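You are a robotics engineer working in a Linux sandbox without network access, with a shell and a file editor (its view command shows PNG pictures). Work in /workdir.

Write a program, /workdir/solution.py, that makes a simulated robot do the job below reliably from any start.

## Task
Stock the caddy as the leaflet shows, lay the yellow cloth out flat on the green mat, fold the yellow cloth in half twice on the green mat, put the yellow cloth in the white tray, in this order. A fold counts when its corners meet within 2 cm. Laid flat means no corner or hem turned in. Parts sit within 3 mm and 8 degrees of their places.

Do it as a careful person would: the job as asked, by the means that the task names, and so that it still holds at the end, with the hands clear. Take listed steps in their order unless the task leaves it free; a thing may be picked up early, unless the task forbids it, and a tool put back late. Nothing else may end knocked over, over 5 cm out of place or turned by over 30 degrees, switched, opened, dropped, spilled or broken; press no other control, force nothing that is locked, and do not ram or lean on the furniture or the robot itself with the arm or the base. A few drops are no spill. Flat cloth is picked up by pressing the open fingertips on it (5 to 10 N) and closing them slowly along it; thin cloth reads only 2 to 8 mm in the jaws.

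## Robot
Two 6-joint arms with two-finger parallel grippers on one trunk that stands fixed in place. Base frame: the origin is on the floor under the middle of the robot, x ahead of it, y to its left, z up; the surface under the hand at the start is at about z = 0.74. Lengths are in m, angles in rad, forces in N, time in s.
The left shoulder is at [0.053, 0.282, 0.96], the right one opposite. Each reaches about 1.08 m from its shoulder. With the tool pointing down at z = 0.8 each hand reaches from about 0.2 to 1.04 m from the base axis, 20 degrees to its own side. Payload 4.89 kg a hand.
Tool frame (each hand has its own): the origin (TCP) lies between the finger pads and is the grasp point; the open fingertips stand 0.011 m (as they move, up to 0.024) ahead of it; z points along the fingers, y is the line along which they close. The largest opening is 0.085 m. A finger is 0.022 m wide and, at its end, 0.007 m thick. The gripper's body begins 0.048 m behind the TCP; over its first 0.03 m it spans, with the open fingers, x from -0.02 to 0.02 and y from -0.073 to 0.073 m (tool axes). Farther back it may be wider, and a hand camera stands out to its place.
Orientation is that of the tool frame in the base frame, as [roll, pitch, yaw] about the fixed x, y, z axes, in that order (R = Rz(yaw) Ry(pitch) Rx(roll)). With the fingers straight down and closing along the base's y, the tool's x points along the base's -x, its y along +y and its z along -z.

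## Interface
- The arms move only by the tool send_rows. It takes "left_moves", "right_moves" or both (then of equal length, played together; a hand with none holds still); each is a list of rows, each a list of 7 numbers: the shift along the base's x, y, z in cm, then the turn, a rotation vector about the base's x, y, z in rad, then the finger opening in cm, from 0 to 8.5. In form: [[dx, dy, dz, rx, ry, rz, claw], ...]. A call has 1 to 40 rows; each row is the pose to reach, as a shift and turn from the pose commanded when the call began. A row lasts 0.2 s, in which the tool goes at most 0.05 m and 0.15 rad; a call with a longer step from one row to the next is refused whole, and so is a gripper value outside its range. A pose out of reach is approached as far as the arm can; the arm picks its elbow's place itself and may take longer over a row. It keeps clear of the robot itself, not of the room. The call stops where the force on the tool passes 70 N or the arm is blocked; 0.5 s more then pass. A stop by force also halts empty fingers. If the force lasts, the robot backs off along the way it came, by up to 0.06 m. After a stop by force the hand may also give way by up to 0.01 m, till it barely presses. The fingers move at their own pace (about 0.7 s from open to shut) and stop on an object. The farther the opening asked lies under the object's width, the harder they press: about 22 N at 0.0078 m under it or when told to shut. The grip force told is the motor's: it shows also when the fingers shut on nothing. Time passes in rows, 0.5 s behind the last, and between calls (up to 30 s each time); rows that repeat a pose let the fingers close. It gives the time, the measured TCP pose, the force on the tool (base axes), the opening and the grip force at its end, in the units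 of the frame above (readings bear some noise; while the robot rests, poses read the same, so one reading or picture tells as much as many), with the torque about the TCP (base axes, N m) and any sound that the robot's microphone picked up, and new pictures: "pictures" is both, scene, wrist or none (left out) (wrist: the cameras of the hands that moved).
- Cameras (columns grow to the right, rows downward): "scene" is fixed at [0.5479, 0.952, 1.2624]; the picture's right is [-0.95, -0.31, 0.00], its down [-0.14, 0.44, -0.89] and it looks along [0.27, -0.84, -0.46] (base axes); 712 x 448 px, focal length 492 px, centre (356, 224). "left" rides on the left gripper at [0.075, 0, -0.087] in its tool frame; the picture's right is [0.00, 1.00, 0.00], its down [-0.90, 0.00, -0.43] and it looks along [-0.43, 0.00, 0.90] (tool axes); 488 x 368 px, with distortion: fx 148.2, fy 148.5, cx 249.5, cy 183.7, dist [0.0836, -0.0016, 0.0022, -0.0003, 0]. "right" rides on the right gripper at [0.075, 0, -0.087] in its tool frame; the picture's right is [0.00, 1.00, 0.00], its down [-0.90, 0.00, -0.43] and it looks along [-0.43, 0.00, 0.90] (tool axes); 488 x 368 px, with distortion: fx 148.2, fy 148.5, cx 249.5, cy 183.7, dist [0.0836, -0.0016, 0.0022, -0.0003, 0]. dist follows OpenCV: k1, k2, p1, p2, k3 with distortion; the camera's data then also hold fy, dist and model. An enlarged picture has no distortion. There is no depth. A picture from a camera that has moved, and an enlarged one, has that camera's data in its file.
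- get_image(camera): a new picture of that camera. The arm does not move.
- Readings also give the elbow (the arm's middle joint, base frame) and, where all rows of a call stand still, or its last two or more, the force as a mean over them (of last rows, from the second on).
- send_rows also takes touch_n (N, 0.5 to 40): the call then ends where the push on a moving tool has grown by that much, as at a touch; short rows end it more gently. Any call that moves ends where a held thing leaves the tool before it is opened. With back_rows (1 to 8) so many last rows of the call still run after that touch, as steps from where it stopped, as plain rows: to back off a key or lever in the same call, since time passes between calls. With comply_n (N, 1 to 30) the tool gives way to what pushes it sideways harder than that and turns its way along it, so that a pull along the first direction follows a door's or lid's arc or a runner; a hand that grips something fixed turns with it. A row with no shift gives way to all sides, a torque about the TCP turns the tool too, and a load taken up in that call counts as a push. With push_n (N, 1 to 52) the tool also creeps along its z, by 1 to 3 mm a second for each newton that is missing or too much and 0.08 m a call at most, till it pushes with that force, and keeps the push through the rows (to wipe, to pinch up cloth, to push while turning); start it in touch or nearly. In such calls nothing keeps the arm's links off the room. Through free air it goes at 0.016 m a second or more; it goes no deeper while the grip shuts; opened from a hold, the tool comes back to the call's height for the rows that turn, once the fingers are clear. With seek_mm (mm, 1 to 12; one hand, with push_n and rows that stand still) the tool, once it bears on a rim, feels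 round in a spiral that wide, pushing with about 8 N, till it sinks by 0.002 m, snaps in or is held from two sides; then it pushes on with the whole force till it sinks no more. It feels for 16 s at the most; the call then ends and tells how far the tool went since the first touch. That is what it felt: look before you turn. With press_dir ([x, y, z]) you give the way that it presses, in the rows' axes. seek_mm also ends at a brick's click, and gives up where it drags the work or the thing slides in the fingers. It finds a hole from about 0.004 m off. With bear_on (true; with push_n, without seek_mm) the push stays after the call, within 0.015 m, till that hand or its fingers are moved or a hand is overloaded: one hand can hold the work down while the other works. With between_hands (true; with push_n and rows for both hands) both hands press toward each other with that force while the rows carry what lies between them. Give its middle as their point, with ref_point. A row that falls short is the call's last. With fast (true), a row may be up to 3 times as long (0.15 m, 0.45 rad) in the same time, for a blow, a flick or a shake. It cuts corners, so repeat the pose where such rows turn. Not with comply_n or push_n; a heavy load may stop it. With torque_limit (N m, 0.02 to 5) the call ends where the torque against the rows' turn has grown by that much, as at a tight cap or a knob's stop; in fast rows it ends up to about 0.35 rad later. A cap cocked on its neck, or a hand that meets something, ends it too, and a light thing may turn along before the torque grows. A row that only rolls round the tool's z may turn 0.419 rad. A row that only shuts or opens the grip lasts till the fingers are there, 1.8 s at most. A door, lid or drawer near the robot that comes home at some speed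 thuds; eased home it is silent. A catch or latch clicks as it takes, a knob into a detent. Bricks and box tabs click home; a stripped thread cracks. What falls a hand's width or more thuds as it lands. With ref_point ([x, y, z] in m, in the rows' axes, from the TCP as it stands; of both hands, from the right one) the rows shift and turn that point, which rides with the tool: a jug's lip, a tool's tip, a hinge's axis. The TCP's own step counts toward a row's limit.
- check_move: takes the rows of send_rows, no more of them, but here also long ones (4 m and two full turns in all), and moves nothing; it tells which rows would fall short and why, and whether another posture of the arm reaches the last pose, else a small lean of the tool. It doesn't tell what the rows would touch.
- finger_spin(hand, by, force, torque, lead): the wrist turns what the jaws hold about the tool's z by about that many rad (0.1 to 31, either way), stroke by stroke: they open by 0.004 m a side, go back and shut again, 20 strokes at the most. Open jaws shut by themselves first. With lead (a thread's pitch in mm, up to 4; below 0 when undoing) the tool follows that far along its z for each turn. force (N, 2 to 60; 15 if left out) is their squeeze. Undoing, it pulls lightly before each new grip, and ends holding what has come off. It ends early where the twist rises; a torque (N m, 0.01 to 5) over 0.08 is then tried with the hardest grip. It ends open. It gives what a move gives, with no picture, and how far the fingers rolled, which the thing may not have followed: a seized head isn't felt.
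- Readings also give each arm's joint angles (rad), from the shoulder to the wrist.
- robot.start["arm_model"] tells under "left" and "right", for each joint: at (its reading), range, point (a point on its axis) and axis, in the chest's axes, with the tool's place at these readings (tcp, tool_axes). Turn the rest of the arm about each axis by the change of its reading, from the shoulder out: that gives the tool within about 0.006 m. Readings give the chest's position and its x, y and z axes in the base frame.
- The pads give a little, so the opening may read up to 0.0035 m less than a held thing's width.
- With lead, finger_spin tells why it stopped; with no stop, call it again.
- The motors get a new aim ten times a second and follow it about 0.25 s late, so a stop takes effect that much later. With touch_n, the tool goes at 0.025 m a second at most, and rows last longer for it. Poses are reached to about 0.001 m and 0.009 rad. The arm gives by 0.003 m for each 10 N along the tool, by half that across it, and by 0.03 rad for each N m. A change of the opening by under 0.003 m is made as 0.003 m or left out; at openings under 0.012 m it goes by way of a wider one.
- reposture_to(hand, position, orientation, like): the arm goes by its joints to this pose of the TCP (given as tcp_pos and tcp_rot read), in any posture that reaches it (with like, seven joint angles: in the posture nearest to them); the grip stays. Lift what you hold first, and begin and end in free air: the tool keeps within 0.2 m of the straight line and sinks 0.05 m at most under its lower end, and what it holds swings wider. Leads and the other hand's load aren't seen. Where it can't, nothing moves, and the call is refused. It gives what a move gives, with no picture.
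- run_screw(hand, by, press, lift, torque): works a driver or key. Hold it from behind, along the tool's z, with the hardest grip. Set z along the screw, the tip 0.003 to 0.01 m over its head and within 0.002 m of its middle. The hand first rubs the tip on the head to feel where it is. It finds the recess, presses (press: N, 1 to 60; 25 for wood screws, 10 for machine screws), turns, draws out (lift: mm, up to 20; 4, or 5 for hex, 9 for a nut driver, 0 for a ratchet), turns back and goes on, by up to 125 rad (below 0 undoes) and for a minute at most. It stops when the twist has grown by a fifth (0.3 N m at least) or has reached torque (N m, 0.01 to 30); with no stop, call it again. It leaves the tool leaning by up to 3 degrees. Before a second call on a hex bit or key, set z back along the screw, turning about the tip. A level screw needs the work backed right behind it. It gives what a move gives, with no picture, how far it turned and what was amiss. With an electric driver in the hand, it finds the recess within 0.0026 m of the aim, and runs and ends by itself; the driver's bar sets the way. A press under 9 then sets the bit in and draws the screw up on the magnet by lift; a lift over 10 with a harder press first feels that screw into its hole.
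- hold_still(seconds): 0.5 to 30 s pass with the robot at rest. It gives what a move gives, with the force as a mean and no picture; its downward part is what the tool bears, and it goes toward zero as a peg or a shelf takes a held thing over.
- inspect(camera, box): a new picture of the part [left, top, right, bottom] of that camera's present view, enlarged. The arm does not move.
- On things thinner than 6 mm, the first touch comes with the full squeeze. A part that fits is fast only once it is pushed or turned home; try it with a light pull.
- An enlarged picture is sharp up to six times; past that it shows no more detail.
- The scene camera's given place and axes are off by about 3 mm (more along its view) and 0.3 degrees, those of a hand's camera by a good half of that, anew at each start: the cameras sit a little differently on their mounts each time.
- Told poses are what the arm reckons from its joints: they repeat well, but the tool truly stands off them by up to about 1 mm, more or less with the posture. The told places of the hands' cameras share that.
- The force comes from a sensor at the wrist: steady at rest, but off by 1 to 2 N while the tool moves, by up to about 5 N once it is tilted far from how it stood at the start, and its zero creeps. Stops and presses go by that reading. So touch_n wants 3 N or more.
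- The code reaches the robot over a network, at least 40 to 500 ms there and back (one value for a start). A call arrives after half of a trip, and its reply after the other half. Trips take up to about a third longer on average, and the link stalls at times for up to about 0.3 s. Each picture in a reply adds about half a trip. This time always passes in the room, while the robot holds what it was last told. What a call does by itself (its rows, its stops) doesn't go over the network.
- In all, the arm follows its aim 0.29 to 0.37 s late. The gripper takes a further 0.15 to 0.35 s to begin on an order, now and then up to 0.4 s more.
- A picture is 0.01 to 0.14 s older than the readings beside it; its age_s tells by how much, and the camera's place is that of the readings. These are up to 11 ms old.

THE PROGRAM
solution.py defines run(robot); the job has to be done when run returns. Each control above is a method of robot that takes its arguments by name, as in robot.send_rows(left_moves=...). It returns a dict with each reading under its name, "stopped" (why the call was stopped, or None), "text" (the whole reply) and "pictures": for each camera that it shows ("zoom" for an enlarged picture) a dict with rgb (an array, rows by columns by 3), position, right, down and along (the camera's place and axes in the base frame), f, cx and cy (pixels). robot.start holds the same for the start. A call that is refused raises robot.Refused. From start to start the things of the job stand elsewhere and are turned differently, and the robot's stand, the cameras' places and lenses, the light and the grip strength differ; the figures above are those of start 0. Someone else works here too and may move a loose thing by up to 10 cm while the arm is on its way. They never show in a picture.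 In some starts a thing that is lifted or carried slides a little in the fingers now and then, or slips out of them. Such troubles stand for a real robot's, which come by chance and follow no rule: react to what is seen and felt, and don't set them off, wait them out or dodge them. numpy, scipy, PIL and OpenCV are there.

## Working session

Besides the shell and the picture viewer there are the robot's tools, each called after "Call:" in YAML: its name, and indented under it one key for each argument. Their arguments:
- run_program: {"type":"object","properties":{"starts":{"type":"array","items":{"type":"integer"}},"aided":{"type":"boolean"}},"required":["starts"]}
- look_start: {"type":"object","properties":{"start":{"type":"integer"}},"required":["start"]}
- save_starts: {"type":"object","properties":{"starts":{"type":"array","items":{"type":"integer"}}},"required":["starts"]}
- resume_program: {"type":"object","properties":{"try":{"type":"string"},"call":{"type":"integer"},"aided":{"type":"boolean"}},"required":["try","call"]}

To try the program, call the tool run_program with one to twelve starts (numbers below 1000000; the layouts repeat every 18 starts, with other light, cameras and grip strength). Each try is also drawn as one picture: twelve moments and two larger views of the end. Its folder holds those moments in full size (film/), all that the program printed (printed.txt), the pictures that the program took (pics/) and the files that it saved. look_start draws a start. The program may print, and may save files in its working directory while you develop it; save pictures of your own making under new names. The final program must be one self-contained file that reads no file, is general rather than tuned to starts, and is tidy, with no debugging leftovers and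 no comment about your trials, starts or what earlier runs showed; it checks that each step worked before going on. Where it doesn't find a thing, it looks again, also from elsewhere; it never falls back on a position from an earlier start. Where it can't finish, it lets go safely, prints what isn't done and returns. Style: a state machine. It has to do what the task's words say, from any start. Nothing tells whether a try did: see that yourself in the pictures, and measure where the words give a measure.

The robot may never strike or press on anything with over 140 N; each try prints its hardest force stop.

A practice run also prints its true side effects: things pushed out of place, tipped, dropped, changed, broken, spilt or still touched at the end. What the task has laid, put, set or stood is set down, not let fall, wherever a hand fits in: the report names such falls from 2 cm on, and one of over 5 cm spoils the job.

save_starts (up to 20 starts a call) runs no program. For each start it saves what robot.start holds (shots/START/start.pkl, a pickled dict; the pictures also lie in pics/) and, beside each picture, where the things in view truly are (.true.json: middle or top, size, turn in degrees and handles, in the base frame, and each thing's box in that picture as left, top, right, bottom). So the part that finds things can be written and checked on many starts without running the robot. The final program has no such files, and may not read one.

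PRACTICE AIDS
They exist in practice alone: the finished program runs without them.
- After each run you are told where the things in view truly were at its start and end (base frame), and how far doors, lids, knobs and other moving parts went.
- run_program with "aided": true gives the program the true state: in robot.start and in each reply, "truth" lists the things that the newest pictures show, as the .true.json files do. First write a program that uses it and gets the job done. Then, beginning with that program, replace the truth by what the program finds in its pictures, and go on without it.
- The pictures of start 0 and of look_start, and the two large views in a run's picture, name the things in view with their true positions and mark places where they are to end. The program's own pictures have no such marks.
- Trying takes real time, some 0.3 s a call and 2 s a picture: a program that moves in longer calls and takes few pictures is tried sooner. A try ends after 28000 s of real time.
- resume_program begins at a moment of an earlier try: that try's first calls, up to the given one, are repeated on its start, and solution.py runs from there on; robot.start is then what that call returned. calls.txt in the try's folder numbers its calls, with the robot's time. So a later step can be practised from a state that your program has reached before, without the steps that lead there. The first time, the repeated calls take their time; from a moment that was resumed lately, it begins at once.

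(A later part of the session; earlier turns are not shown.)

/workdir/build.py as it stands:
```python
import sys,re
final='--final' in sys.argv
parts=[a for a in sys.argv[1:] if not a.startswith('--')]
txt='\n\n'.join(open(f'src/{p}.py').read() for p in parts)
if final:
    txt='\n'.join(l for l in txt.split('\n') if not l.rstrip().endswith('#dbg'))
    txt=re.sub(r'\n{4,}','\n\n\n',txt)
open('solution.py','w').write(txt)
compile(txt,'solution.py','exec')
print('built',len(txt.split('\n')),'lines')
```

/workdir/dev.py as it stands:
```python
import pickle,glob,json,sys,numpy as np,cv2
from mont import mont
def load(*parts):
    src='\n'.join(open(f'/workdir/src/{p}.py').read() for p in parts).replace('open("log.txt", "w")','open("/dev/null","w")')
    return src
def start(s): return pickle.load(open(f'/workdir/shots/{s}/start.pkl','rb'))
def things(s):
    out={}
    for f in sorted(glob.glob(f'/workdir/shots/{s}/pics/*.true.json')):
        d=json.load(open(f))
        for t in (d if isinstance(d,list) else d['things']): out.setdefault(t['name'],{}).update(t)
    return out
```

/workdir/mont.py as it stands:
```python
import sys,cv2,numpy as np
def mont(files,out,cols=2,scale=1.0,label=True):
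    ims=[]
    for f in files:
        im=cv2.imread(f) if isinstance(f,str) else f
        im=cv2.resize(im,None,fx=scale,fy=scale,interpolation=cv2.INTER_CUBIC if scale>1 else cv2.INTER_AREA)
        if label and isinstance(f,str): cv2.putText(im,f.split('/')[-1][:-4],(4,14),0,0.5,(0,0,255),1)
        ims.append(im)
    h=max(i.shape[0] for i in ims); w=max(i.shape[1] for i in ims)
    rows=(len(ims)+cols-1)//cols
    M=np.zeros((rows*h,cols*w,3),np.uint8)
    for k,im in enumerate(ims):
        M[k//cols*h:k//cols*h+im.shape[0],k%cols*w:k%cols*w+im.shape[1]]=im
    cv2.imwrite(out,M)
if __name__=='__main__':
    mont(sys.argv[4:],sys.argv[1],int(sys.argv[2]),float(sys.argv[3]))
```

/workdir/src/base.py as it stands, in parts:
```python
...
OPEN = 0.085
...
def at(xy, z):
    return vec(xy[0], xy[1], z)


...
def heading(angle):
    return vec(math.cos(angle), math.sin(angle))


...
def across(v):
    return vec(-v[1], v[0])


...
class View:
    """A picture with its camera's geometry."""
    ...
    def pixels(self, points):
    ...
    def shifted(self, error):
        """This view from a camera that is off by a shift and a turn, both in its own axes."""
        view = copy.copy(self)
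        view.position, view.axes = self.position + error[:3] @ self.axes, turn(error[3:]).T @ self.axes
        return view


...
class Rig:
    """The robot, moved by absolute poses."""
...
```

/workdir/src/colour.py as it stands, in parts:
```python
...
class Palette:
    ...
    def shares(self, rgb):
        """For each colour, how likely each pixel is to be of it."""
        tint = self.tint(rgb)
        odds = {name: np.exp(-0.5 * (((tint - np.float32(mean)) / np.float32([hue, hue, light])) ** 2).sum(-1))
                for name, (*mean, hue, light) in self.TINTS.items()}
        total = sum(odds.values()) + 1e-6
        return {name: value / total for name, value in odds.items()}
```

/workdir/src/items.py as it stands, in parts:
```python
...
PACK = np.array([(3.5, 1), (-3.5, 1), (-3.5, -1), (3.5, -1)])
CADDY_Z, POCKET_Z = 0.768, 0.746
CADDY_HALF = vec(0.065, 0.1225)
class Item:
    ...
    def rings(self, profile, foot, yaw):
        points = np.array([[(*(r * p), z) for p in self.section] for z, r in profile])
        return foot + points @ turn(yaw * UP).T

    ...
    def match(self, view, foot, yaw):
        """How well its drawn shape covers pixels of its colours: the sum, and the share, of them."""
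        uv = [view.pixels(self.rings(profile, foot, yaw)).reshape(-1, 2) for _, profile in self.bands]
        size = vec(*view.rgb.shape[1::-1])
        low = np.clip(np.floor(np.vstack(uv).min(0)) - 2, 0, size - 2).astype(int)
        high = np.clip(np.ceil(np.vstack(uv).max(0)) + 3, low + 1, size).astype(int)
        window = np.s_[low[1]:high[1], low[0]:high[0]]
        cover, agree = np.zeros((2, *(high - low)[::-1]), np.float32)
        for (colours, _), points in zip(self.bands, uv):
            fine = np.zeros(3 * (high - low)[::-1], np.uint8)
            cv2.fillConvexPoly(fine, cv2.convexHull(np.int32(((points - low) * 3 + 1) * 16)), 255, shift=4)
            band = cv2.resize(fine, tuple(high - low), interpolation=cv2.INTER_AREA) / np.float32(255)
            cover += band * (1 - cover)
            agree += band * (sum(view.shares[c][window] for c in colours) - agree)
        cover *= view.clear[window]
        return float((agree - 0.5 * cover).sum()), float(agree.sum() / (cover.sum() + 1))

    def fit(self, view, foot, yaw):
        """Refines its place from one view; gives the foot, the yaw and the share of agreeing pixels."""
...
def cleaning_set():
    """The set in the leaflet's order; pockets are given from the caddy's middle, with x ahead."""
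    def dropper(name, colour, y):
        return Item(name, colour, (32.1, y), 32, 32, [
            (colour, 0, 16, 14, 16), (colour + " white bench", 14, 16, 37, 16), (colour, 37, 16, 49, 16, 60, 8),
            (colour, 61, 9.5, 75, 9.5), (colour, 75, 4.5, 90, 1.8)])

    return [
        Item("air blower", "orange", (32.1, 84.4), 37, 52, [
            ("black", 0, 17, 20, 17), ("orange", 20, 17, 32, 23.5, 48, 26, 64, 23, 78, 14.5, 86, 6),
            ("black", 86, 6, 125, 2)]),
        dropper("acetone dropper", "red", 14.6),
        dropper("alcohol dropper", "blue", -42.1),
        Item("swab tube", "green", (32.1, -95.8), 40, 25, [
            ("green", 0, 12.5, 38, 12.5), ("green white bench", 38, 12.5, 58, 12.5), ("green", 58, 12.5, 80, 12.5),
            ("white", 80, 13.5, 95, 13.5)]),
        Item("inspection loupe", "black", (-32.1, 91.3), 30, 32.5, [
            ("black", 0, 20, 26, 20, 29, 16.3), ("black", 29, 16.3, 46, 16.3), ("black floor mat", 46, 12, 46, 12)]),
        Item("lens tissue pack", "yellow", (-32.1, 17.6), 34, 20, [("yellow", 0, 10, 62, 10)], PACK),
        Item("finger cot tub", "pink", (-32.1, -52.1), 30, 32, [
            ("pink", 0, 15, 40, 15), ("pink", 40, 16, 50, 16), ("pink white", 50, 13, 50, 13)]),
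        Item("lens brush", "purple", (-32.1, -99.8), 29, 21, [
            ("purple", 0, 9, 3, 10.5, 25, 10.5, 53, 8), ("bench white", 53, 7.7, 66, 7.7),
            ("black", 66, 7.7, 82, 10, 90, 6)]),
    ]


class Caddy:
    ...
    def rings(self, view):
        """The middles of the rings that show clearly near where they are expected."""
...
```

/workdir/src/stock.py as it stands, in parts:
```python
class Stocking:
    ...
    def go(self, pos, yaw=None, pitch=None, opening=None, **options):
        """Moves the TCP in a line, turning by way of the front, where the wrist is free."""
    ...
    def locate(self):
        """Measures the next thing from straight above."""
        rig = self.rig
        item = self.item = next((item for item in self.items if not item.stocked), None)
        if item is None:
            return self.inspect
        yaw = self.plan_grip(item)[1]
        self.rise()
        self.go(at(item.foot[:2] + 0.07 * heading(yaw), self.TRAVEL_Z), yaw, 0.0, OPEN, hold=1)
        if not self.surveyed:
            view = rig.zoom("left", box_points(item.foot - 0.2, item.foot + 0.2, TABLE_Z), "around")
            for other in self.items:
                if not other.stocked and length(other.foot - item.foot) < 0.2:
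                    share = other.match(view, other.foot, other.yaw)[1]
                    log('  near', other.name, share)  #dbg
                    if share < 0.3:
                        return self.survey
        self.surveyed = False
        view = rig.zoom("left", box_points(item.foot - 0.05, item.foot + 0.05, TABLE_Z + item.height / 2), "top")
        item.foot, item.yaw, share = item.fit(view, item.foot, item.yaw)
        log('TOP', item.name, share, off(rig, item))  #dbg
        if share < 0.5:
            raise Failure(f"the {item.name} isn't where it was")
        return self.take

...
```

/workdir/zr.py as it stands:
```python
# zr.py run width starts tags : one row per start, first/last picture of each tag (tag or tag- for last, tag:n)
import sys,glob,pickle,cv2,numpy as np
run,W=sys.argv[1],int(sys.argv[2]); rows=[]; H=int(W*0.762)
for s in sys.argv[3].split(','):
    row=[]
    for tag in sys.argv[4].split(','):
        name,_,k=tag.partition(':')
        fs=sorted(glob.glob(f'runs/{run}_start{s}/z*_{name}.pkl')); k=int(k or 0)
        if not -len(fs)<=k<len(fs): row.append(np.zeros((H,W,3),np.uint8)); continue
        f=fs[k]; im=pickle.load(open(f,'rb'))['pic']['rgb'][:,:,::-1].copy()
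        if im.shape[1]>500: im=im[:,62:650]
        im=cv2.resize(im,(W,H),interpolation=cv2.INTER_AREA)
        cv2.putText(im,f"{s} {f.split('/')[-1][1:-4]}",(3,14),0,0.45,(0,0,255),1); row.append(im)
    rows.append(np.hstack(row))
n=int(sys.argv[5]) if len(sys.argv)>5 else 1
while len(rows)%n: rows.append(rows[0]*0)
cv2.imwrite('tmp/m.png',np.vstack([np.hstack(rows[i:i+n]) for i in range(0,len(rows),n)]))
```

Call:
run_program:
  starts: [0,5,9]
  aided: true

```text
start 0: the program ran to its end; ended at 171 s after 120 calls; force stops 0; side effects: none; picture: runs/027_start0/film.png
truly, at the start (base frame, m): air blower middle [0.714, 0.305, 0.802], turned -87.0 degrees; acetone dropper middle [0.736, 0.206, 0.785], turned 82.0 degrees; alcohol dropper middle [0.827, 0.185, 0.785], turned 103.0 degrees; swab tube middle [0.786, 0.275, 0.787], turned 131.0 degrees; inspection loupe middle [0.674, 0.237, 0.763], turned -80.0 degrees; lens tissue pack middle [0.709, 0.521, 0.771], turned 114.0 degrees; finger cot tub middle [0.777, 0.381, 0.765], turned -3.0 degrees; lens brush middle [0.696, 0.436, 0.786], turned -100.0 degrees; yellow cloth middle [0.731, -0.386, 0.759], its own corners [[0.697, -0.3, 0.741], [0.743, -0.351, 0.741], [0.735, -0.356, 0.778], [0.627, -0.472, 0.741]], 29% lying open; green mat top [0.82, -0.02, 0.742], turned -90.0 degrees; white tray top [0.999, -0.338, 0.744], turned -70.0 degrees; white tray middle [0.999, -0.338, 0.752], turned -70.0 degrees; cleaning caddy middle [0.89, 0.34, 0.754], turned -90.0 degrees
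truly, at the end (base frame, m): air blower middle [0.922, 0.426, 0.81], turned -87.0 degrees; acetone dropper middle [0.921, 0.355, 0.793], turned 82.0 degrees; alcohol dropper middle [0.921, 0.299, 0.793], turned 103.0 degrees; swab tube middle [0.786, 0.275, 0.787], turned 131.0 degrees; inspection loupe middle [0.674, 0.237, 0.763], turned -80.0 degrees; lens tissue pack middle [0.709, 0.521, 0.771], turned 114.0 degrees; finger cot tub middle [0.777, 0.381, 0.765], turned -3.0 degrees; lens brush middle [0.696, 0.436, 0.786], turned -100.0 degrees; yellow cloth middle [0.731, -0.386, 0.759], its own corners [[0.697, -0.3, 0.741], [0.743, -0.351, 0.741], [0.735, -0.356, 0.778], [0.627, -0.472, 0.741]], 29% lying open; green mat top [0.82, -0.02, 0.742], turned -90.0 degrees; white tray top [0.999, -0.338, 0.744], turned -70.0 degrees; cleaning caddy middle [0.89, 0.34, 0.754], turned -90.0 degrees; leaflet middle [1.128, 0.355, 0.873], turned -88.0 degrees; white tray middle [0.999, -0.338, 0.752], turned -70.0 degrees
truly, parts that move: brown mailer right inner wall turns from 90 (shut) to 0 (open) degrees: -0 at the start, -0 to -0 on the way, -0 at the end
FAIL take the swab tube has moved
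FAIL take the swab tube has moved
FAIL take the swab tube has moved
time 170.7

start 5: the program ran to its end; ended at 141 s after 94 calls; force stops 0; side effects: none; picture: runs/027_start5/film.png
truly, at the start (base frame, m): air blower middle [0.781, 0.209, 0.802], turned -16.0 degrees; acetone dropper middle [0.707, 0.46, 0.785], turned -130.0 degrees; alcohol dropper middle [0.695, 0.191, 0.785], turned 140.0 degrees; swab tube middle [0.823, 0.289, 0.787], turned 0.0 degrees; inspection loupe middle [0.771, 0.308, 0.763], turned -100.0 degrees; lens tissue pack middle [0.785, 0.409, 0.771], turned 47.0 degrees; finger cot tub middle [0.786, 0.14, 0.765], turned -67.0 degrees; lens brush middle [0.689, 0.284, 0.786], turned -109.0 degrees; yellow cloth middle [0.771, -0.395, 0.758], its own corners [[0.725, -0.301, 0.741], [0.796, -0.323, 0.744], [0.807, -0.346, 0.767], [0.696, -0.52, 0.741]], 31% lying open; green mat top [0.87, -0.07, 0.742], turned -90.0 degrees; white tray top [1.092, -0.367, 0.744], turned -68.0 degrees
truly, at the end (base frame, m): air blower middle [0.972, 0.375, 0.81], turned -16.0 degrees; acetone dropper middle [0.971, 0.305, 0.793], turned -86.0 degrees; alcohol dropper middle [0.971, 0.247, 0.793], turned -177.0 degrees; swab tube middle [0.823, 0.289, 0.787], turned 0.0 degrees; inspection loupe middle [0.771, 0.308, 0.763], turned -100.0 degrees; lens tissue pack middle [0.785, 0.409, 0.771], turned 47.0 degrees; finger cot tub middle [0.786, 0.14, 0.765], turned -67.0 degrees; lens brush middle [0.689, 0.284, 0.786], turned -109.0 degrees; yellow cloth middle [0.771, -0.395, 0.758], its own corners [[0.725, -0.301, 0.741], [0.796, -0.323, 0.744], [0.807, -0.346, 0.767], [0.696, -0.52, 0.741]], 31% lying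 open; green mat top [0.87, -0.07, 0.742], turned -90.0 degrees; white tray top [1.092, -0.367, 0.744], turned -68.0 degrees; cleaning caddy middle [0.94, 0.29, 0.754], turned -90.0 degrees; leaflet middle [1.19, 0.207, 0.873], turned -93.0 degrees
truly, parts that move: brown mailer right inner wall turns from 90 (shut) to 0 (open) degrees: -0 at the start, -0 to -0 on the way, -0 at the end; brown mailer right wall top turns from 90 (shut) to 0 (open) degrees: -0 at the start, -0 to -0 on the way, -0 at the end; brown mailer right outer wall turns from 90 (shut) to 0 (open) degrees: -0 at the start, -0 to -0 on the way, -0 at the end
FAIL locate the swab tube isn't where it was
FAIL locate the swab tube isn't where it was
FAIL locate the swab tube isn't where it was
time 140.1

start 9: the program ran to its end; ended at 149 s after 95 calls; force stops 0; side effects: none; picture: runs/027_start9/film.png
truly, at the start (base frame, m): air blower middle [0.709, 0.272, 0.802], turned 57.0 degrees; acetone dropper middle [0.805, 0.45, 0.785], turned -109.0 degrees; alcohol dropper middle [0.752, 0.354, 0.785], turned 64.0 degrees; swab tube middle [0.7, 0.594, 0.787], turned 168.0 degrees; inspection loupe middle [0.832, 0.269, 0.763], turned 149.0 degrees; lens tissue pack middle [0.827, 0.598, 0.771], turned 101.0 degrees; finger cot tub middle [0.727, 0.415, 0.765], turned 109.0 degrees; lens brush middle [0.819, 0.521, 0.786], turned -87.0 degrees; yellow cloth middle [0.787, -0.271, 0.758], its own corners [[0.751, -0.176, 0.741], [0.821, -0.203, 0.743], [0.835, -0.226, 0.755], [0.692, -0.365, 0.741]], 26% lying open; green mat top [0.87, 0.03, 0.742], turned -90.0 degrees; white tray top [1.056, -0.307, 0.744], turned -88.0 degrees
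truly, at the end (base frame, m): air blower middle [0.973, 0.475, 0.81], turned 57.0 degrees; acetone dropper middle [0.971, 0.404, 0.793], turned -66.0 degrees; alcohol dropper middle [0.971, 0.347, 0.793], turned 107.0 degrees; swab tube middle [0.7, 0.594, 0.787], turned 168.0 degrees; inspection loupe middle [0.832, 0.269, 0.763], turned 149.0 degrees; lens tissue pack middle [0.827, 0.598, 0.771], turned 101.0 degrees; finger cot tub middle [0.727, 0.415, 0.765], turned 109.0 degrees; lens brush middle [0.819, 0.521, 0.786], turned -87.0 degrees; yellow cloth middle [0.787, -0.271, 0.758], its own corners [[0.751, -0.176, 0.741], [0.821, -0.203, 0.743], [0.835, -0.226, 0.755], [0.692, -0.365, 0.741]], 26% lying open; green mat top [0.87, 0.03, 0.742], turned -90.0 degrees; white tray top [1.056, -0.307, 0.744], turned -88.0 degrees; filter case middle [0.805, 0.815, 0.748], turned -96.0 degrees; cleaning caddy middle [0.94, 0.39, 0.754], turned -90.0 degrees; brown mailer right inner wall middle [0.793, 0.919, 0.741], turned to -0.0 degrees (shut 90.0, open 0.0)
truly, parts that move: brown mailer right inner wall turns from 90 (shut) to 0 (open) degrees: -0 at the start, -0 to -0 on the way, -0 at the end; brown mailer right wall top turns from 90 (shut) to 0 (open) degrees: -0 at the start, -0 to -0 on the way, -0 at the end; brown mailer right outer wall turns from 90 (shut) to 0 (open) degrees: -0 at the start, -0 to -0 on the way, -0 at the end
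FAIL locate the swab tube isn't where it was
FAIL take the swab tube has moved
FAIL take the swab tube has moved
time 148.6
```

```bash
cd /workdir && grep -h -E "CALIB|TOP|PRE|GRIP|RINGS|HOVER|DOWN|SEEK|FAIL" runs/027_start*/log.txt | cut -c1-230; python3 zr.py 027 380 0,5,9 top:3,pre:-1,hover:0,hover:1
```

```text
CALIB 24 [  1.6402  -0.1904   0.4404   0.7767   2.0907   0.4551 888.9944 340.6691   1.8328] 2.7972
TOP air blower 0.9168 (array([0.6, 0.5]), None)
PRE 0.9499 [0.5453 0.1757 0.    ]
GRIP 0.0456
RINGS 8 [1.1633 0.2133 0.    ] 0.0015
HOVER {'name': 'air blower', 'centre': [0.921, 0.425, 0.841], 'size': [0.052, 0.052, 0.125], 'yaw': -87.0, 'tilt': 0, 'foot_top_z': [0.779, 0.904]} [0.9221 0.4253 0.768 ]
DOWN 0.7491 [1.9 1.3 1.3]
TOP acetone dropper 0.8496 (array([0.6, 0.3]), None)
PRE 0.7837 [-0.2678  0.3785  0.    ]
GRIP 0.0316
RINGS 7 [-1.0631 -0.3586  0.    ] 0.0034
HOVER {'name': 'acetone dropper', 'centre': [0.921, 0.356, 0.824], 'size': [0.032, 0.032, 0.09], 'yaw': 82.0, 'tilt': 0, 'foot_top_z': [0.779, 0.869]} [0.9211 0.3552 0.768 ]
DOWN 0.7487 [-0.2  0.3  1.3]
TOP alcohol dropper 0.9709 (array([ 0.4, -0.3]), None)
PRE 0.7876 [ 0.2472 -0.1686  0.    ]
GRIP 0.0316
RINGS 6 [ 0.1319 -0.1719  0.    ] 0.005
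HOVER {'name': 'alcohol dropper', 'centre': [0.921, 0.298, 0.826], 'size': [0.032, 0.032, 0.09], 'yaw': 103.0, 'tilt': 0, 'foot_top_z': [0.781, 0.871]} [0.9215 0.2983 0.768 ]
DOWN 0.7479 [0.3 0.5 0.4]
TOP swab tube 0.616 (array([-0. , -1.5]), None)
PRE 0.1967 [1.3307 2.3543 0.    ]
FAIL take the swab tube has moved
TOP swab tube 0.6112 (array([-0.1, -1.1]), None)
PRE 0.1992 [1.1224 1.6276 0.    ]
FAIL take the swab tube has moved
TOP swab tube 0.6943 (array([-0.2, -1. ]), None)
PRE 0.1986 [1.2079 1.6044 0.    ]
FAIL take the swab tube has moved
CALIB 24 [ -0.351    0.478    3.0151  -1.0466  -0.9038  -0.3287 938.6208 290.8045   2.9073] 2.6292
TOP air blower 0.9173 (array([0.6, 1.2]), None)
PRE 0.9586 [0.3584 0.3862 0.    ]
GRIP 0.0446
RINGS 4 [0.6488 0.196  0.    ] 0.0071
HOVER {'name': 'air blower', 'centre': [0.971, 0.375, 0.841], 'size': [0.052, 0.052, 0.125], 'yaw': -16.0, 'tilt': 0, 'foot_top_z': [0.778, 0.904]} [0.9711 0.3755 0.768 ]
DOWN 0.7493 [2.4 1.6 0.3]
TOP acetone dropper 0.9772 (array([0.1, 0.6]), None)
PRE 0.8385 [1.6582 0.043  0.    ]
GRIP 0.0317
RINGS 7 [-0.7239 -0.1834  0.    ] 0.0054
HOVER {'name': 'acetone dropper', 'centre': [0.971, 0.305, 0.825], 'size': [0.032, 0.032, 0.09], 'yaw': -87.0, 'tilt': 1, 'foot_top_z': [0.78, 0.87]} [0.9709 0.3055 0.768 ]
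DOWN 0.7481 [1.1 0.3 1.1]
TOP alcohol dropper 0.9843 (array([0.4, 0.1]), None)
PRE 0.8762 [0.7648 0.0884 0.    ]
GRIP 0.0317
RINGS 6 [-0.3791 -0.2817  0.    ] 0.0068
HOVER {'name': 'alcohol dropper', 'centre': [0.971, 0.248, 0.825], 'size': [0.032, 0.032, 0.09], 'yaw': -177.0, 'tilt': 0, 'foot_top_z': [0.78, 0.87]} [0.9708 0.2485 0.768 ]
DOWN 0.7478 [0.9 0.5 0.6]
TOP swab tube 0.4538 (array([0.4, 0.2]), None)
FAIL locate the swab tube isn't where it was
TOP swab tube 0.437 (array([0.4, 0. ]), None)
FAIL locate the swab tube isn't where it was
TOP swab tube 0.1737 (array([0.9, 0. ]), None)
FAIL locate the swab tube isn't where it was
CALIB 24 [ -1.2553   0.0144   1.5292  -0.5236  -1.1703  -0.1694 939.2719 389.5311   0.5608] 3.0868
TOP air blower 0.9236 (array([ 0.6, -0.8]), None)
PRE 0.9605 [ 0.6086 -0.3615  0.    ]
GRIP 0.0446
RINGS 8 [1.0475 0.1909 0.    ] 0.0005
HOVER {'name': 'air blower', 'centre': [0.972, 0.474, 0.841], 'size': [0.052, 0.052, 0.125], 'yaw': 57.0, 'tilt': 0, 'foot_top_z': [0.778, 0.903]} [0.9724 0.4741 0.768 ]
DOWN 0.7496 [ 1.9 -0.5  3. ]
TOP acetone dropper 0.9774 (array([ 1.3, -0.5]), None)
PRE 0.8409 [ 1.7192 -0.056   0.    ]
GRIP 0.0317
RINGS 7 [-0.6846  0.0259  0.    ] 0.0034
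HOVER {'name': 'acetone dropper', 'centre': [0.971, 0.404, 0.825], 'size': [0.032, 0.032, 0.09], 'yaw': -66.0, 'tilt': 0, 'foot_top_z': [0.78, 0.87]} [0.9717 0.4044 0.768 ]
DOWN 0.748 [-0.3  0.5  1.7]
TOP alcohol dropper 0.9732 (array([ 1.1, -1.3]), None)
PRE 0.9039 [0.2413 0.1737 0.    ]
GRIP 0.0314
RINGS 6 [-0.4284 -0.2423  0.    ] 0.0046
HOVER {'name': 'alcohol dropper', 'centre': [0.97, 0.346, 0.824], 'size': [0.032, 0.032, 0.09], 'yaw': 107.0, 'tilt': 0, 'foot_top_z': [0.779, 0.869]} [0.9715 0.3474 0.768 ]
DOWN 0.7484 [0.5 0.6 2. ]
TOP swab tube 0.4037 (array([ 1. , -0.5]), None)
FAIL locate the swab tube isn't where it was
TOP swab tube 0.6557 (array([ 1. , -0.8]), None)
PRE 0.3747 [-0.3033  0.0711  0.    ]
FAIL take the swab tube has moved
TOP swab tube 0.7027 (array([ 0.8, -0.6]), None)
PRE 0.4273 [-0.3885 -0.3887  0.    ]
FAIL take the swab tube has moved
```

View /workdir/tmp/m.png

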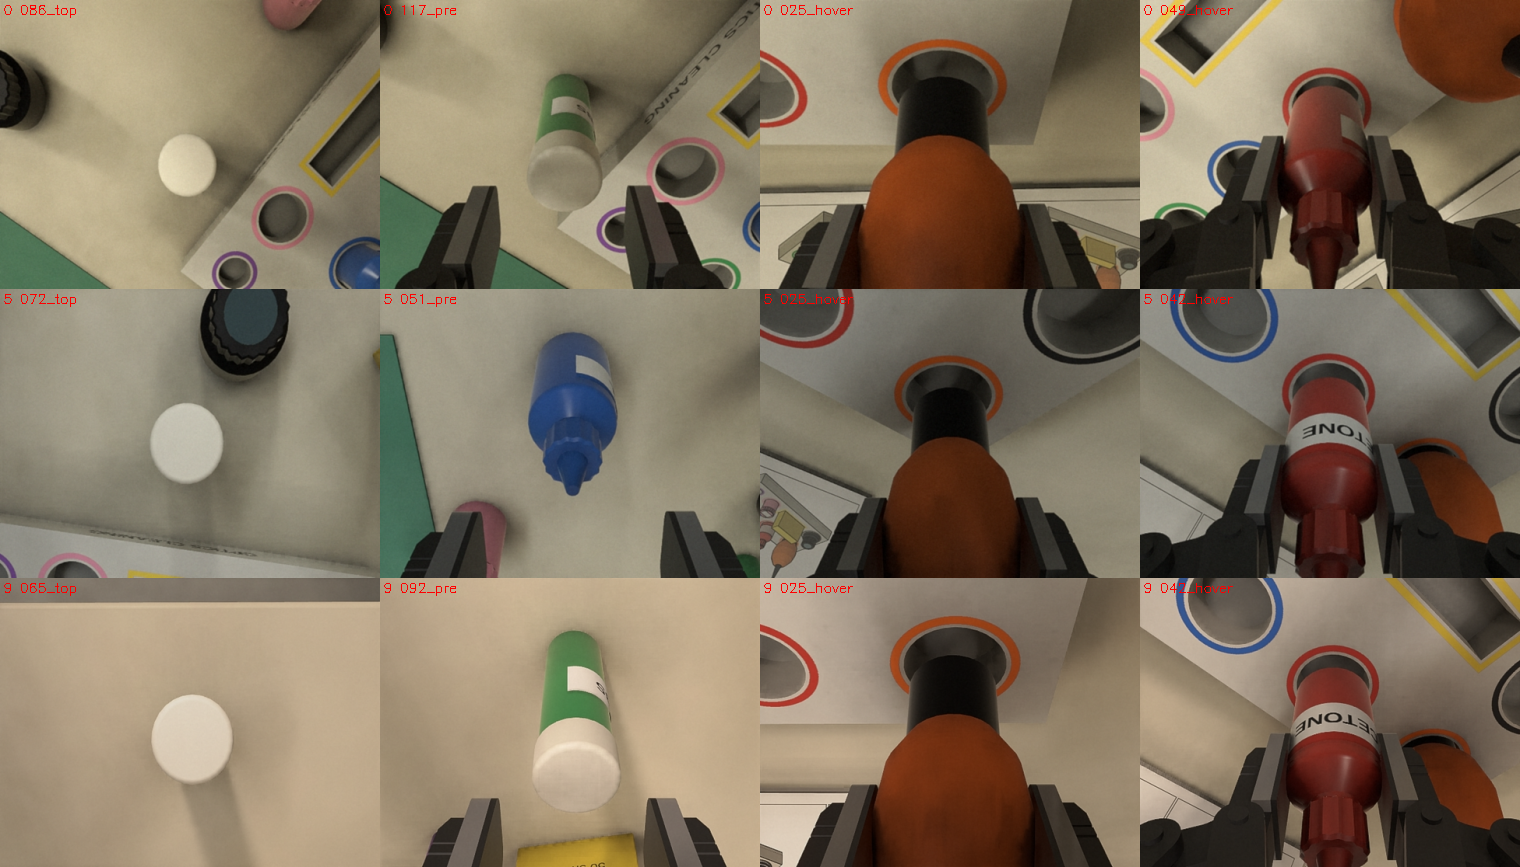

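```bash
cd /workdir && python3 - <<'EOF'
p='src/items.py'; s=open(p).read()
s=s.replace("0.768, 0.746","0.768, 0.748")
s=s.replace('''("white", 80, 13.5, 95, 13.5)''','''("white bench floor", 80, 13.5, 95, 13.5)''')
s=s.replace('''        cover, agree = np.zeros((2, *(high - low)[::-1]), np.float32)
''','''        cover, agree, telling = np.zeros((3, *(high - low)[::-1]), np.float32)
''')
s=s.replace('''            agree += band * (sum(view.shares[c][window] for c in colours) - agree)
        cover *= view.clear[window]
        return float((agree - 0.5 * cover).sum()), float(agree.sum() / (cover.sum() + 1))
''','''            agree += band * (sum(view.shares[c][window] for c in colours) - agree)
            telling += band * (("bench" not in colours) - telling)
        clear = view.clear[window]
        return float((agree - 0.5 * cover * clear).sum()), float((agree * telling).sum() / ((clear * telling).sum() + 1))
''')
s=s.replace('''"""How well its drawn shape covers pixels of its colours: the sum, and the share, of them."""''','''"""How well its drawn shape covers pixels of its colours: as a sum, and as a share of its telling parts."""''')
open(p,'w').write(s)
p='src/stock.py'; s=open(p).read()
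s=s.replace('''        self.go(at(item.foot[:2] + 0.07 * heading(yaw), self.TRAVEL_Z), yaw, 0.0, OPEN, hold=1)
''','''        aside = 0.05 * item.round * across(heading(yaw))       # shows its side; the jaws centre it that way
        self.go(at(item.foot[:2] + 0.07 * heading(yaw) + aside, self.TRAVEL_Z), yaw, 0.0, OPEN, hold=1)
''')
s=s.replace('"""Measures the next thing from straight above."""','"""Measures the next thing from above."""')
open(p,'w').write(s)
EOF
python3 build.py base colour items stock exp20
```

```text
built 751 lines
```

Call:
run_program:
  starts: [0,5,9,1,2,3]
  aided: true

```text
start 0: the program ran to its end; ended at 158 s after 108 calls; force stops 0; side effects: none; picture: runs/028_start0/film.png
truly, at the start (base frame, m): air blower middle [0.714, 0.305, 0.802], turned -87.0 degrees; acetone dropper middle [0.736, 0.206, 0.785], turned 82.0 degrees; alcohol dropper middle [0.827, 0.185, 0.785], turned 103.0 degrees; swab tube middle [0.786, 0.275, 0.787], turned 131.0 degrees; inspection loupe middle [0.674, 0.237, 0.763], turned -80.0 degrees; lens tissue pack middle [0.709, 0.521, 0.771], turned 114.0 degrees; finger cot tub middle [0.777, 0.381, 0.765], turned -3.0 degrees; lens brush middle [0.696, 0.436, 0.786], turned -100.0 degrees; yellow cloth middle [0.731, -0.386, 0.759], its own corners [[0.697, -0.3, 0.741], [0.743, -0.351, 0.741], [0.735, -0.356, 0.778], [0.627, -0.472, 0.741]], 29% lying open; green mat top [0.82, -0.02, 0.742], turned -90.0 degrees; white tray top [0.999, -0.338, 0.744], turned -70.0 degrees; white tray middle [0.999, -0.338, 0.752], turned -70.0 degrees; cleaning caddy middle [0.89, 0.34, 0.754], turned -90.0 degrees
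truly, at the end (base frame, m): air blower middle [0.922, 0.426, 0.81], turned -87.0 degrees; acetone dropper middle [0.921, 0.356, 0.793], turned 82.0 degrees; alcohol dropper middle [0.921, 0.299, 0.793], turned 103.0 degrees; swab tube middle [0.786, 0.275, 0.787], turned 131.0 degrees; inspection loupe middle [0.674, 0.237, 0.763], turned -80.0 degrees; lens tissue pack middle [0.709, 0.521, 0.771], turned 114.0 degrees; finger cot tub middle [0.777, 0.381, 0.765], turned -3.0 degrees; lens brush middle [0.696, 0.436, 0.786], turned -100.0 degrees; yellow cloth middle [0.731, -0.386, 0.759], its own corners [[0.697, -0.3, 0.741], [0.743, -0.351, 0.741], [0.735, -0.356, 0.778], [0.627, -0.472, 0.741]], 29% lying open; green mat top [0.82, -0.02, 0.742], turned -90.0 degrees; white tray top [0.999, -0.338, 0.744], turned -70.0 degrees; cleaning caddy middle [0.89, 0.34, 0.754], turned -90.0 degrees; leaflet middle [1.128, 0.355, 0.873], turned -88.0 degrees; white tray middle [0.999, -0.338, 0.752], turned -70.0 degrees
truly, parts that move: brown mailer right inner wall turns from 90 (shut) to 0 (open) degrees: -0 at the start, -0 to -0 on the way, -0 at the end
FAIL locate the swab tube isn't where it was
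FAIL locate the swab tube isn't where it was
FAIL locate the swab tube isn't where it was
time 157.1

start 5: the program ran to its end; ended at 156 s after 95 calls; force stops 0; side effects: none; picture: runs/028_start5/film.png
truly, at the start (base frame, m): air blower middle [0.781, 0.209, 0.802], turned -16.0 degrees; acetone dropper middle [0.707, 0.46, 0.785], turned -130.0 degrees; alcohol dropper middle [0.695, 0.191, 0.785], turned 140.0 degrees; swab tube middle [0.823, 0.289, 0.787], turned 0.0 degrees; inspection loupe middle [0.771, 0.308, 0.763], turned -100.0 degrees; lens tissue pack middle [0.785, 0.409, 0.771], turned 47.0 degrees; finger cot tub middle [0.786, 0.14, 0.765], turned -67.0 degrees; lens brush middle [0.689, 0.284, 0.786], turned -109.0 degrees; yellow cloth middle [0.771, -0.395, 0.758], its own corners [[0.725, -0.301, 0.741], [0.796, -0.323, 0.744], [0.807, -0.346, 0.767], [0.696, -0.52, 0.741]], 31% lying open; green mat top [0.87, -0.07, 0.742], turned -90.0 degrees; white tray top [1.092, -0.367, 0.744], turned -68.0 degrees
truly, at the end (base frame, m): air blower middle [0.971, 0.375, 0.81], turned -17.0 degrees; acetone dropper middle [0.971, 0.305, 0.793], turned -87.0 degrees; alcohol dropper middle [0.972, 0.249, 0.793], turned -175.0 degrees; swab tube middle [0.823, 0.289, 0.787], turned 0.0 degrees; inspection loupe middle [0.771, 0.308, 0.763], turned -100.0 degrees; lens tissue pack middle [0.785, 0.409, 0.771], turned 47.0 degrees; finger cot tub middle [0.786, 0.14, 0.765], turned -67.0 degrees; lens brush middle [0.689, 0.284, 0.786], turned -109.0 degrees; yellow cloth middle [0.771, -0.395, 0.758], its own corners [[0.725, -0.301, 0.741], [0.796, -0.323, 0.744], [0.807, -0.346, 0.767], [0.696, -0.52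, 0.741]], 31% lying open; green mat top [0.87, -0.07, 0.742], turned -90.0 degrees; white tray top [1.092, -0.367, 0.744], turned -68.0 degrees; cleaning caddy middle [0.94, 0.29, 0.754], turned -90.0 degrees
truly, parts that move: brown mailer right inner wall turns from 90 (shut) to 0 (open) degrees: -0 at the start, -0 to -0 on the way, -0 at the end; brown mailer right wall top turns from 90 (shut) to 0 (open) degrees: -0 at the start, -0 to -0 on the way, -0 at the end; brown mailer right outer wall turns from 90 (shut) to 0 (open) degrees: -0 at the start, -0 to -0 on the way, -0 at the end
FAIL locate the swab tube isn't where it was
FAIL locate the swab tube isn't where it was
FAIL locate the swab tube isn't where it was
time 155.3

start 9: the program ran to its end; ended at 152 s after 94 calls; force stops 0; side effects: none; picture: runs/028_start9/film.png
truly, at the start (base frame, m): air blower middle [0.709, 0.272, 0.802], turned 57.0 degrees; acetone dropper middle [0.805, 0.45, 0.785], turned -109.0 degrees; alcohol dropper middle [0.752, 0.354, 0.785], turned 64.0 degrees; swab tube middle [0.7, 0.594, 0.787], turned 168.0 degrees; inspection loupe middle [0.832, 0.269, 0.763], turned 149.0 degrees; lens tissue pack middle [0.827, 0.598, 0.771], turned 101.0 degrees; finger cot tub middle [0.727, 0.415, 0.765], turned 109.0 degrees; lens brush middle [0.819, 0.521, 0.786], turned -87.0 degrees; yellow cloth middle [0.787, -0.271, 0.758], its own corners [[0.751, -0.176, 0.741], [0.821, -0.203, 0.743], [0.835, -0.226, 0.755], [0.692, -0.365, 0.741]], 26% lying open; green mat top [0.87, 0.03, 0.742], turned -90.0 degrees; white tray top [1.056, -0.307, 0.744], turned -88.0 degrees
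truly, at the end (base frame, m): air blower middle [0.972, 0.475, 0.81], turned 57.0 degrees; acetone dropper middle [0.971, 0.404, 0.793], turned -67.0 degrees; alcohol dropper middle [0.971, 0.347, 0.793], turned 107.0 degrees; swab tube middle [0.7, 0.594, 0.787], turned 168.0 degrees; inspection loupe middle [0.832, 0.269, 0.763], turned 149.0 degrees; lens tissue pack middle [0.827, 0.598, 0.771], turned 101.0 degrees; finger cot tub middle [0.727, 0.415, 0.765], turned 109.0 degrees; lens brush middle [0.819, 0.521, 0.786], turned -87.0 degrees; yellow cloth middle [0.787, -0.271, 0.758], its own corners [[0.751, -0.176, 0.741], [0.821, -0.203, 0.743], [0.835, -0.226, 0.755], [0.692, -0.365, 0.741]], 26% lying open; white tray top [1.056, -0.307, 0.744], turned -88.0 degrees; filter case middle [0.805, 0.815, 0.748], turned -96.0 degrees; brown mailer right inner wall middle [0.793, 0.919, 0.741], turned to -0.0 degrees (shut 90.0, open 0.0); cleaning caddy middle [0.94, 0.39, 0.754], turned -90.0 degrees; brown mailer right lid wing middle [0.953, 1.002, 0.741], turned to 0.0 degrees (shut 90.0, open 0.0)
truly, parts that move: brown mailer right inner wall turns from 90 (shut) to 0 (open) degrees: -0 at the start, -0 to -0 on the way, -0 at the end; brown mailer right lid wing turns from 90 (shut) to 0 (open) degrees: 0 at the start, 0 to 0 on the way, 0 at the end; brown mailer right wall top turns from 90 (shut) to 0 (open) degrees: -0 at the start, -0 to -0 on the way, -0 at the end; brown mailer right outer wall turns from 90 (shut) to 0 (open) degrees: -0 at the start, -0 to -0 on the way, -0 at the end
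FAIL locate the swab tube isn't where it was
FAIL locate the swab tube isn't where it was
FAIL locate the swab tube isn't where it was
time 151.1

start 1: the program ran to its end; ended at 138 s after 95 calls; force stops 0; side effects: none; picture: runs/028_start1/film.png
truly, at the start (base frame, m): air blower middle [0.829, 0.534, 0.802], turned 78.0 degrees; acetone dropper middle [0.76, 0.582, 0.785], turned 126.0 degrees; alcohol dropper middle [0.748, 0.435, 0.785], turned -114.0 degrees; swab tube middle [0.816, 0.217, 0.787], turned 15.0 degrees; inspection loupe middle [0.782, 0.289, 0.763], turned -80.0 degrees; lens tissue pack middle [0.706, 0.213, 0.771], turned -151.0 degrees; finger cot tub middle [0.784, 0.362, 0.765], turned 28.0 degrees; lens brush middle [0.805, 0.416, 0.786], turned -81.0 degrees; yellow cloth middle [0.774, -0.375, 0.757], its own corners [[0.737, -0.29, 0.75], [0.803, -0.334, 0.741], [0.824, -0.336, 0.752], [0.682, -0.425, 0.741]], 24% lying open; white tray top [1.061, -0.327, 0.744], turned -83.0 degrees
truly, at the end (base frame, m): air blower middle [0.971, 0.424, 0.81], turned 78.0 degrees; acetone dropper middle [0.971, 0.355, 0.793], turned 160.0 degrees; alcohol dropper middle [0.971, 0.297, 0.793], turned -110.0 degrees; swab tube middle [0.816, 0.217, 0.787], turned 15.0 degrees; inspection loupe middle [0.782, 0.289, 0.763], turned -80.0 degrees; lens tissue pack middle [0.706, 0.213, 0.771], turned -151.0 degrees; finger cot tub middle [0.784, 0.362, 0.765], turned 28.0 degrees; lens brush middle [0.805, 0.416, 0.786], turned -81.0 degrees; yellow cloth middle [0.774, -0.375, 0.757], its own corners [[0.737, -0.29, 0.75], [0.803, -0.334, 0.741], [0.824, -0.336, 0.752], [0.682, -0.425, 0.741]], 24%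 lying open; white tray top [1.061, -0.327, 0.744], turned -83.0 degrees; cleaning caddy middle [0.94, 0.34, 0.754], turned -90.0 degrees; leaflet middle [1.181, 0.361, 0.873], turned -85.0 degrees
truly, parts that move: brown mailer right inner wall turns from 90 (shut) to 0 (open) degrees: -0 at the start, -0 to -0 on the way, -0 at the end; brown mailer right wall top turns from 90 (shut) to 0 (open) degrees: -0 at the start, -0 to -0 on the way, -0 at the end; brown mailer right back ear turns from 90 (shut) to 0 (open) degrees: 0 at the start, 0 to 0 on the way, 0 at the end; brown mailer right outer wall turns from 90 (shut) to 0 (open) degrees: -0 at the start, -0 to -0 on the way, -0 at the end; brown mailer right front ear turns from 90 (shut) to 0 (open) degrees: -0 at the start, -0 to -0 on the way, -0 at the end
FAIL locate the swab tube isn't where it was
FAIL locate the swab tube isn't where it was
FAIL locate the swab tube isn't where it was
time 137.5

start 2: the program ran to its end; ended at 205 s after 108 calls; force stops 0; side effects: none; picture: runs/028_start2/film.png
truly, at the start (base frame, m): air blower middle [0.675, 0.298, 0.802], turned 11.0 degrees; acetone dropper middle [0.912, 0.545, 0.785], turned -122.0 degrees; alcohol dropper middle [0.726, 0.484, 0.785], turned 168.0 degrees; swab tube middle [0.782, 0.422, 0.787], turned -135.0 degrees; inspection loupe middle [0.601, 0.021, 0.763], turned 76.0 degrees; lens tissue pack middle [0.716, 0.566, 0.771], turned 134.0 degrees; finger cot tub middle [0.784, 0.277, 0.765], turned -65.0 degrees; lens brush middle [0.658, 0.426, 0.786], turned -96.0 degrees; yellow cloth middle [0.73, -0.333, 0.757], its own corners [[0.696, -0.244, 0.741], [0.782, -0.28, 0.742], [0.783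, -0.289, 0.746], [0.622, -0.39, 0.741]], 26% lying open; green mat top [0.82, -0.02, 0.742], turned -90.0 degrees; white tray top [1.053, -0.322, 0.744], turned -55.0 degrees; cleaning caddy middle [0.89, 0.34, 0.754], turned -90.0 degrees
truly, at the end (base frame, m): air blower middle [0.922, 0.425, 0.81], turned 11.0 degrees; acetone dropper middle [0.921, 0.356, 0.793], turned -123.0 degrees; alcohol dropper middle [0.921, 0.299, 0.793], turned 168.0 degrees; swab tube middle [0.782, 0.422, 0.787], turned -135.0 degrees; inspection loupe middle [0.601, 0.021, 0.763], turned 76.0 degrees; lens tissue pack middle [0.716, 0.566, 0.771], turned 134.0 degrees; finger cot tub middle [0.784, 0.277, 0.765], turned -65.0 degrees; lens brush middle [0.658, 0.426, 0.786], turned -96.0 degrees; yellow cloth middle [0.73, -0.333, 0.757], its own corners [[0.696, -0.244, 0.741], [0.782, -0.28, 0.742], [0.783, -0.289, 0.746], [0.622, -0.39, 0.741]], 26% lying open; green mat top [0.82, -0.02, 0.742], turned -90.0 degrees; white tray top [1.053, -0.322, 0.744], turned -55.0 degrees; cleaning caddy middle [0.89, 0.34, 0.754], turned -90.0 degrees; leaflet middle [1.129, 0.315, 0.873], turned -81.0 degrees; filter case middle [0.755, 0.765, 0.748], turned -96.0 degrees
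truly, parts that move: brown mailer right inner wall turns from 90 (shut) to 0 (open) degrees: -0 at the start, -0 to -0 on the way, -0 at the end; brown mailer right wall top turns from 90 (shut) to 0 (open) degrees: -0 at the start, -0 to -0 on the way, -0 at the end
FAIL locate the swab tube isn't where it was
FAIL locate the swab tube isn't where it was
FAIL locate the swab tube isn't where it was
time 202.4

start 3: the program ran to its end; ended at 153 s after 94 calls; force stops 0; side effects: none; picture: runs/028_start3/film.png
truly, at the start (base frame, m): air blower middle [0.745, 0.204, 0.802], turned 85.0 degrees; acetone dropper middle [0.623, 0.156, 0.785], turned 19.0 degrees; alcohol dropper middle [0.877, 0.483, 0.785], turned -155.0 degrees; swab tube middle [0.637, 0.403, 0.787], turned 43.0 degrees; inspection loupe middle [0.798, 0.128, 0.764], turned 34.0 degrees; lens tissue pack middle [0.653, 0.484, 0.771], turned -76.0 degrees; finger cot tub middle [0.77, 0.273, 0.765], turned 15.0 degrees; lens brush middle [0.636, 0.274, 0.786], turned -95.0 degrees; yellow cloth middle [0.739, -0.445, 0.758], its own corners [[0.695, -0.36, 0.744], [0.763, -0.383, 0.742], [0.787, -0.411, 0.759], [0.634, -0.516, 0.741]], 30% lying open; green mat top [0.82, -0.07, 0.742], turned -90.0 degrees; white tray top [1.005, -0.379, 0.744], turned -88.0 degrees
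truly, at the end (base frame, m): air blower middle [0.922, 0.375, 0.81], turned 84.0 degrees; acetone dropper middle [0.921, 0.306, 0.793], turned 19.0 degrees; alcohol dropper middle [0.921, 0.249, 0.793], turned -154.0 degrees; swab tube middle [0.637, 0.403, 0.787], turned 43.0 degrees; inspection loupe middle [0.798, 0.128, 0.764], turned 34.0 degrees; lens tissue pack middle [0.653, 0.484, 0.771], turned -76.0 degrees; finger cot tub middle [0.77, 0.273, 0.765], turned 15.0 degrees; lens brush middle [0.636, 0.274, 0.786], turned -95.0 degrees; yellow cloth middle [0.739, -0.445, 0.758], its own corners [[0.695, -0.36, 0.744], [0.763, -0.383, 0.742], [0.787, -0.411, 0.759], [0.634, -0.516, 0.741]], 30% lying open; green mat top [0.82, -0.07, 0.742], turned -90.0 degrees; white tray top [1.005, -0.379, 0.744], turned -88.0 degrees; cleaning caddy middle [0.89, 0.29, 0.754], turned -90.0 degrees; filter case middle [0.755, 0.715, 0.748], turned -96.0 degrees; brown mailer right inner wall middle [0.743, 0.819, 0.741], turned to -0.0 degrees (shut 90.0, open 0.0)
truly, parts that move: brown mailer right inner wall turns from 90 (shut) to 0 (open) degrees: -0 at the start, -0 to -0 on the way, -0 at the end; brown mailer right wall top turns from 90 (shut) to 0 (open) degrees: -0 at the start, -0 to -0 on the way, -0 at the end; brown mailer right back ear turns from 90 (shut) to 0 (open) degrees: 0 at the start, 0 to 0 on the way, 0 at the end
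FAIL locate the swab tube isn't where it was
FAIL locate the swab tube isn't where it was
FAIL locate the swab tube isn't where it was
time 151.6
```

```bash
cd /workdir && grep -h -E "TOP|near swab|FOUND swab" runs/028_start*/log.txt | cut -c1-130 | head -50; cat > tmp/t3.py <<'EOF'
import dev, numpy as np, glob, pickle
exec(dev.load('base','colour','items','stock'))
ims=[]
for s in (0,1,2,3,5,9):
    class R: start=dev.start(s)
    g=Rig(R()); T=dev.things(s)
    f=sorted(glob.glob(f'runs/028_start{s}/z*_top.pkl'))[3]
    d=pickle.load(open(f,'rb')); v=View(d['pic']).shifted(d['error']); v.clear=np.ones(v.rgb.shape[:2],np.float32); v.shares=g.palette['left'].shares(v.rgb)
    it=cleaning_set()[3]; foot=at(T[it.name]['centre'],.74)
    im=v.rgb[:,:,::-1].copy()
    for c,pr in it.bands:
        cv2.polylines(im,[cv2.convexHull(np.int32(v.pixels(it.rings(pr,foot,0)).reshape(-1,2)))],True,(0,0,255),1)
    p=v.pixels(it.rings(it.bands[0][1],foot,0)).reshape(-1,2); 
    ims.append(np.vstack([im,np.uint8(255*np.dstack([v.shares['white'],v.shares['green'],v.shares['mat']]))]))
    print(s,it.match(v,foot,0))
cv2.imwrite('tmp/m.png',cv2.resize(np.hstack(ims),None,fx=.55,fy=.55,interpolation=cv2.INTER_AREA))
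EOF
python3 - < tmp/t3.py
```

```text
FOUND swab tube 0.3353 0.078 (array([-54.1,  -8.7]), None)
TOP air blower 0.9247 (array([0.2, 0.3]), None)
  near swab tube 0.0939
FOUND swab tube 0.3304 0.045 (array([-102.8,   83.6]), None)
TOP acetone dropper 0.6441 (array([ 0.6, -0.2]), None)
FOUND swab tube 0.3318 0.0467 (array([-103.4,   19.3]), None)
TOP alcohol dropper 0.8787 (array([ 0.6, -0.4]), None)
  near swab tube 0.076
FOUND swab tube 0.3331 0.0527 (array([-101.4,   66.3]), None)
TOP swab tube 0.02 (array([-136.5,   97. ]), None)
FOUND swab tube 0.3303 0.0508 (array([-102.5,   77.7]), None)
TOP swab tube 0.0215 (array([-137.2,  109.3]), None)
FOUND swab tube 0.3332 0.0455 (array([-103.2,   16.7]), None)
TOP swab tube 0.023 (array([-133.2,   51.3]), None)
FOUND swab tube 0.4857 0.4918 (array([-2.,  0.]), None)
TOP air blower 0.954 (array([-0.1, -1.5]), None)
TOP acetone dropper 0.8609 (array([-0.3, -1.4]), None)
TOP alcohol dropper 0.8865 (array([-0.8, -1.6]), None)
  near swab tube 0.1363
FOUND swab tube 0.4622 0.4587 (array([-0.6,  0.5]), None)
TOP swab tube 0.0506 (array([-29.3,  31.6]), None)
FOUND swab tube 0.464 0.4778 (array([-0.1,  0.8]), None)
TOP swab tube 0.0217 (array([-28.9,   3.7]), None)
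FOUND swab tube 0.4687 0.4758 (array([-0.3,  0.6]), None)
TOP swab tube 0.0215 (array([-29.6,   3.3]), None)
FOUND swab tube 0.2869 0.0337 (array([-97.6,  14.9]), None)
TOP air blower 0.9378 (array([ 1.3, -0.9]), None)
FOUND swab tube 0.2727 0.1509 (array([-4.6,  7.8]), None)
TOP acetone dropper 0.8148 (array([ 2.1, -0.7]), None)
  near swab tube 0.0891
FOUND swab tube 0.2797 0.1728 (array([-4.5,  6.8]), None)
TOP alcohol dropper 0.866 (array([ 1.7, -0.8]), None)
  near swab tube 0.0734
FOUND swab tube 0.2873 0.1788 (array([-6.3,  4.5]), None)
TOP swab tube 0.019 (array([-39.4,  35.5]), None)
FOUND swab tube 0.2785 0.1378 (array([-8.,  6.]), None)
TOP swab tube 0.0219 (array([-41.2,  36.7]), None)
FOUND swab tube 0.2883 0.181 (array([-7.7,  1.1]), None)
TOP swab tube 0.0196 (array([-41.3,  31.4]), None)
FOUND swab tube 0.2047 0.4025 (array([-0.7, -0.4]), None)
TOP air blower 0.9571 (array([ 0.5, -0.4]), None)
TOP acetone dropper 0.7066 (array([ 0.3, -0.4]), None)
TOP alcohol dropper 0.8728 (array([0.3, 0.3]), None)
  near swab tube 0.0777
FOUND swab tube 0.2007 0.3957 (array([0.8, 0.9]), None)
TOP swab tube 0.0533 (array([-14. ,  66.3]), None)
FOUND swab tube 0.1868 0.3478 (array([-3.6, -0.5]), None)
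TOP swab tube 0.0213 (array([-32.2,  33.5]), None)
FOUND swab tube 0.1962 0.4115 (array([0.1, 1.5]), None)
TOP swab tube 0.0475 (array([-12.1,  73.1]), None)
0 (0.0, 0.0)
1 (4884.93701171875, 0.12035392969846725)
2 (2372.552734375, 0.07824347913265228)
3 (2849.64404296875, 0.12800917029380798)
5 (453.8922119140625, 0.9194455146789551)
9 (5020.6962890625, 0.06919516623020172)
```

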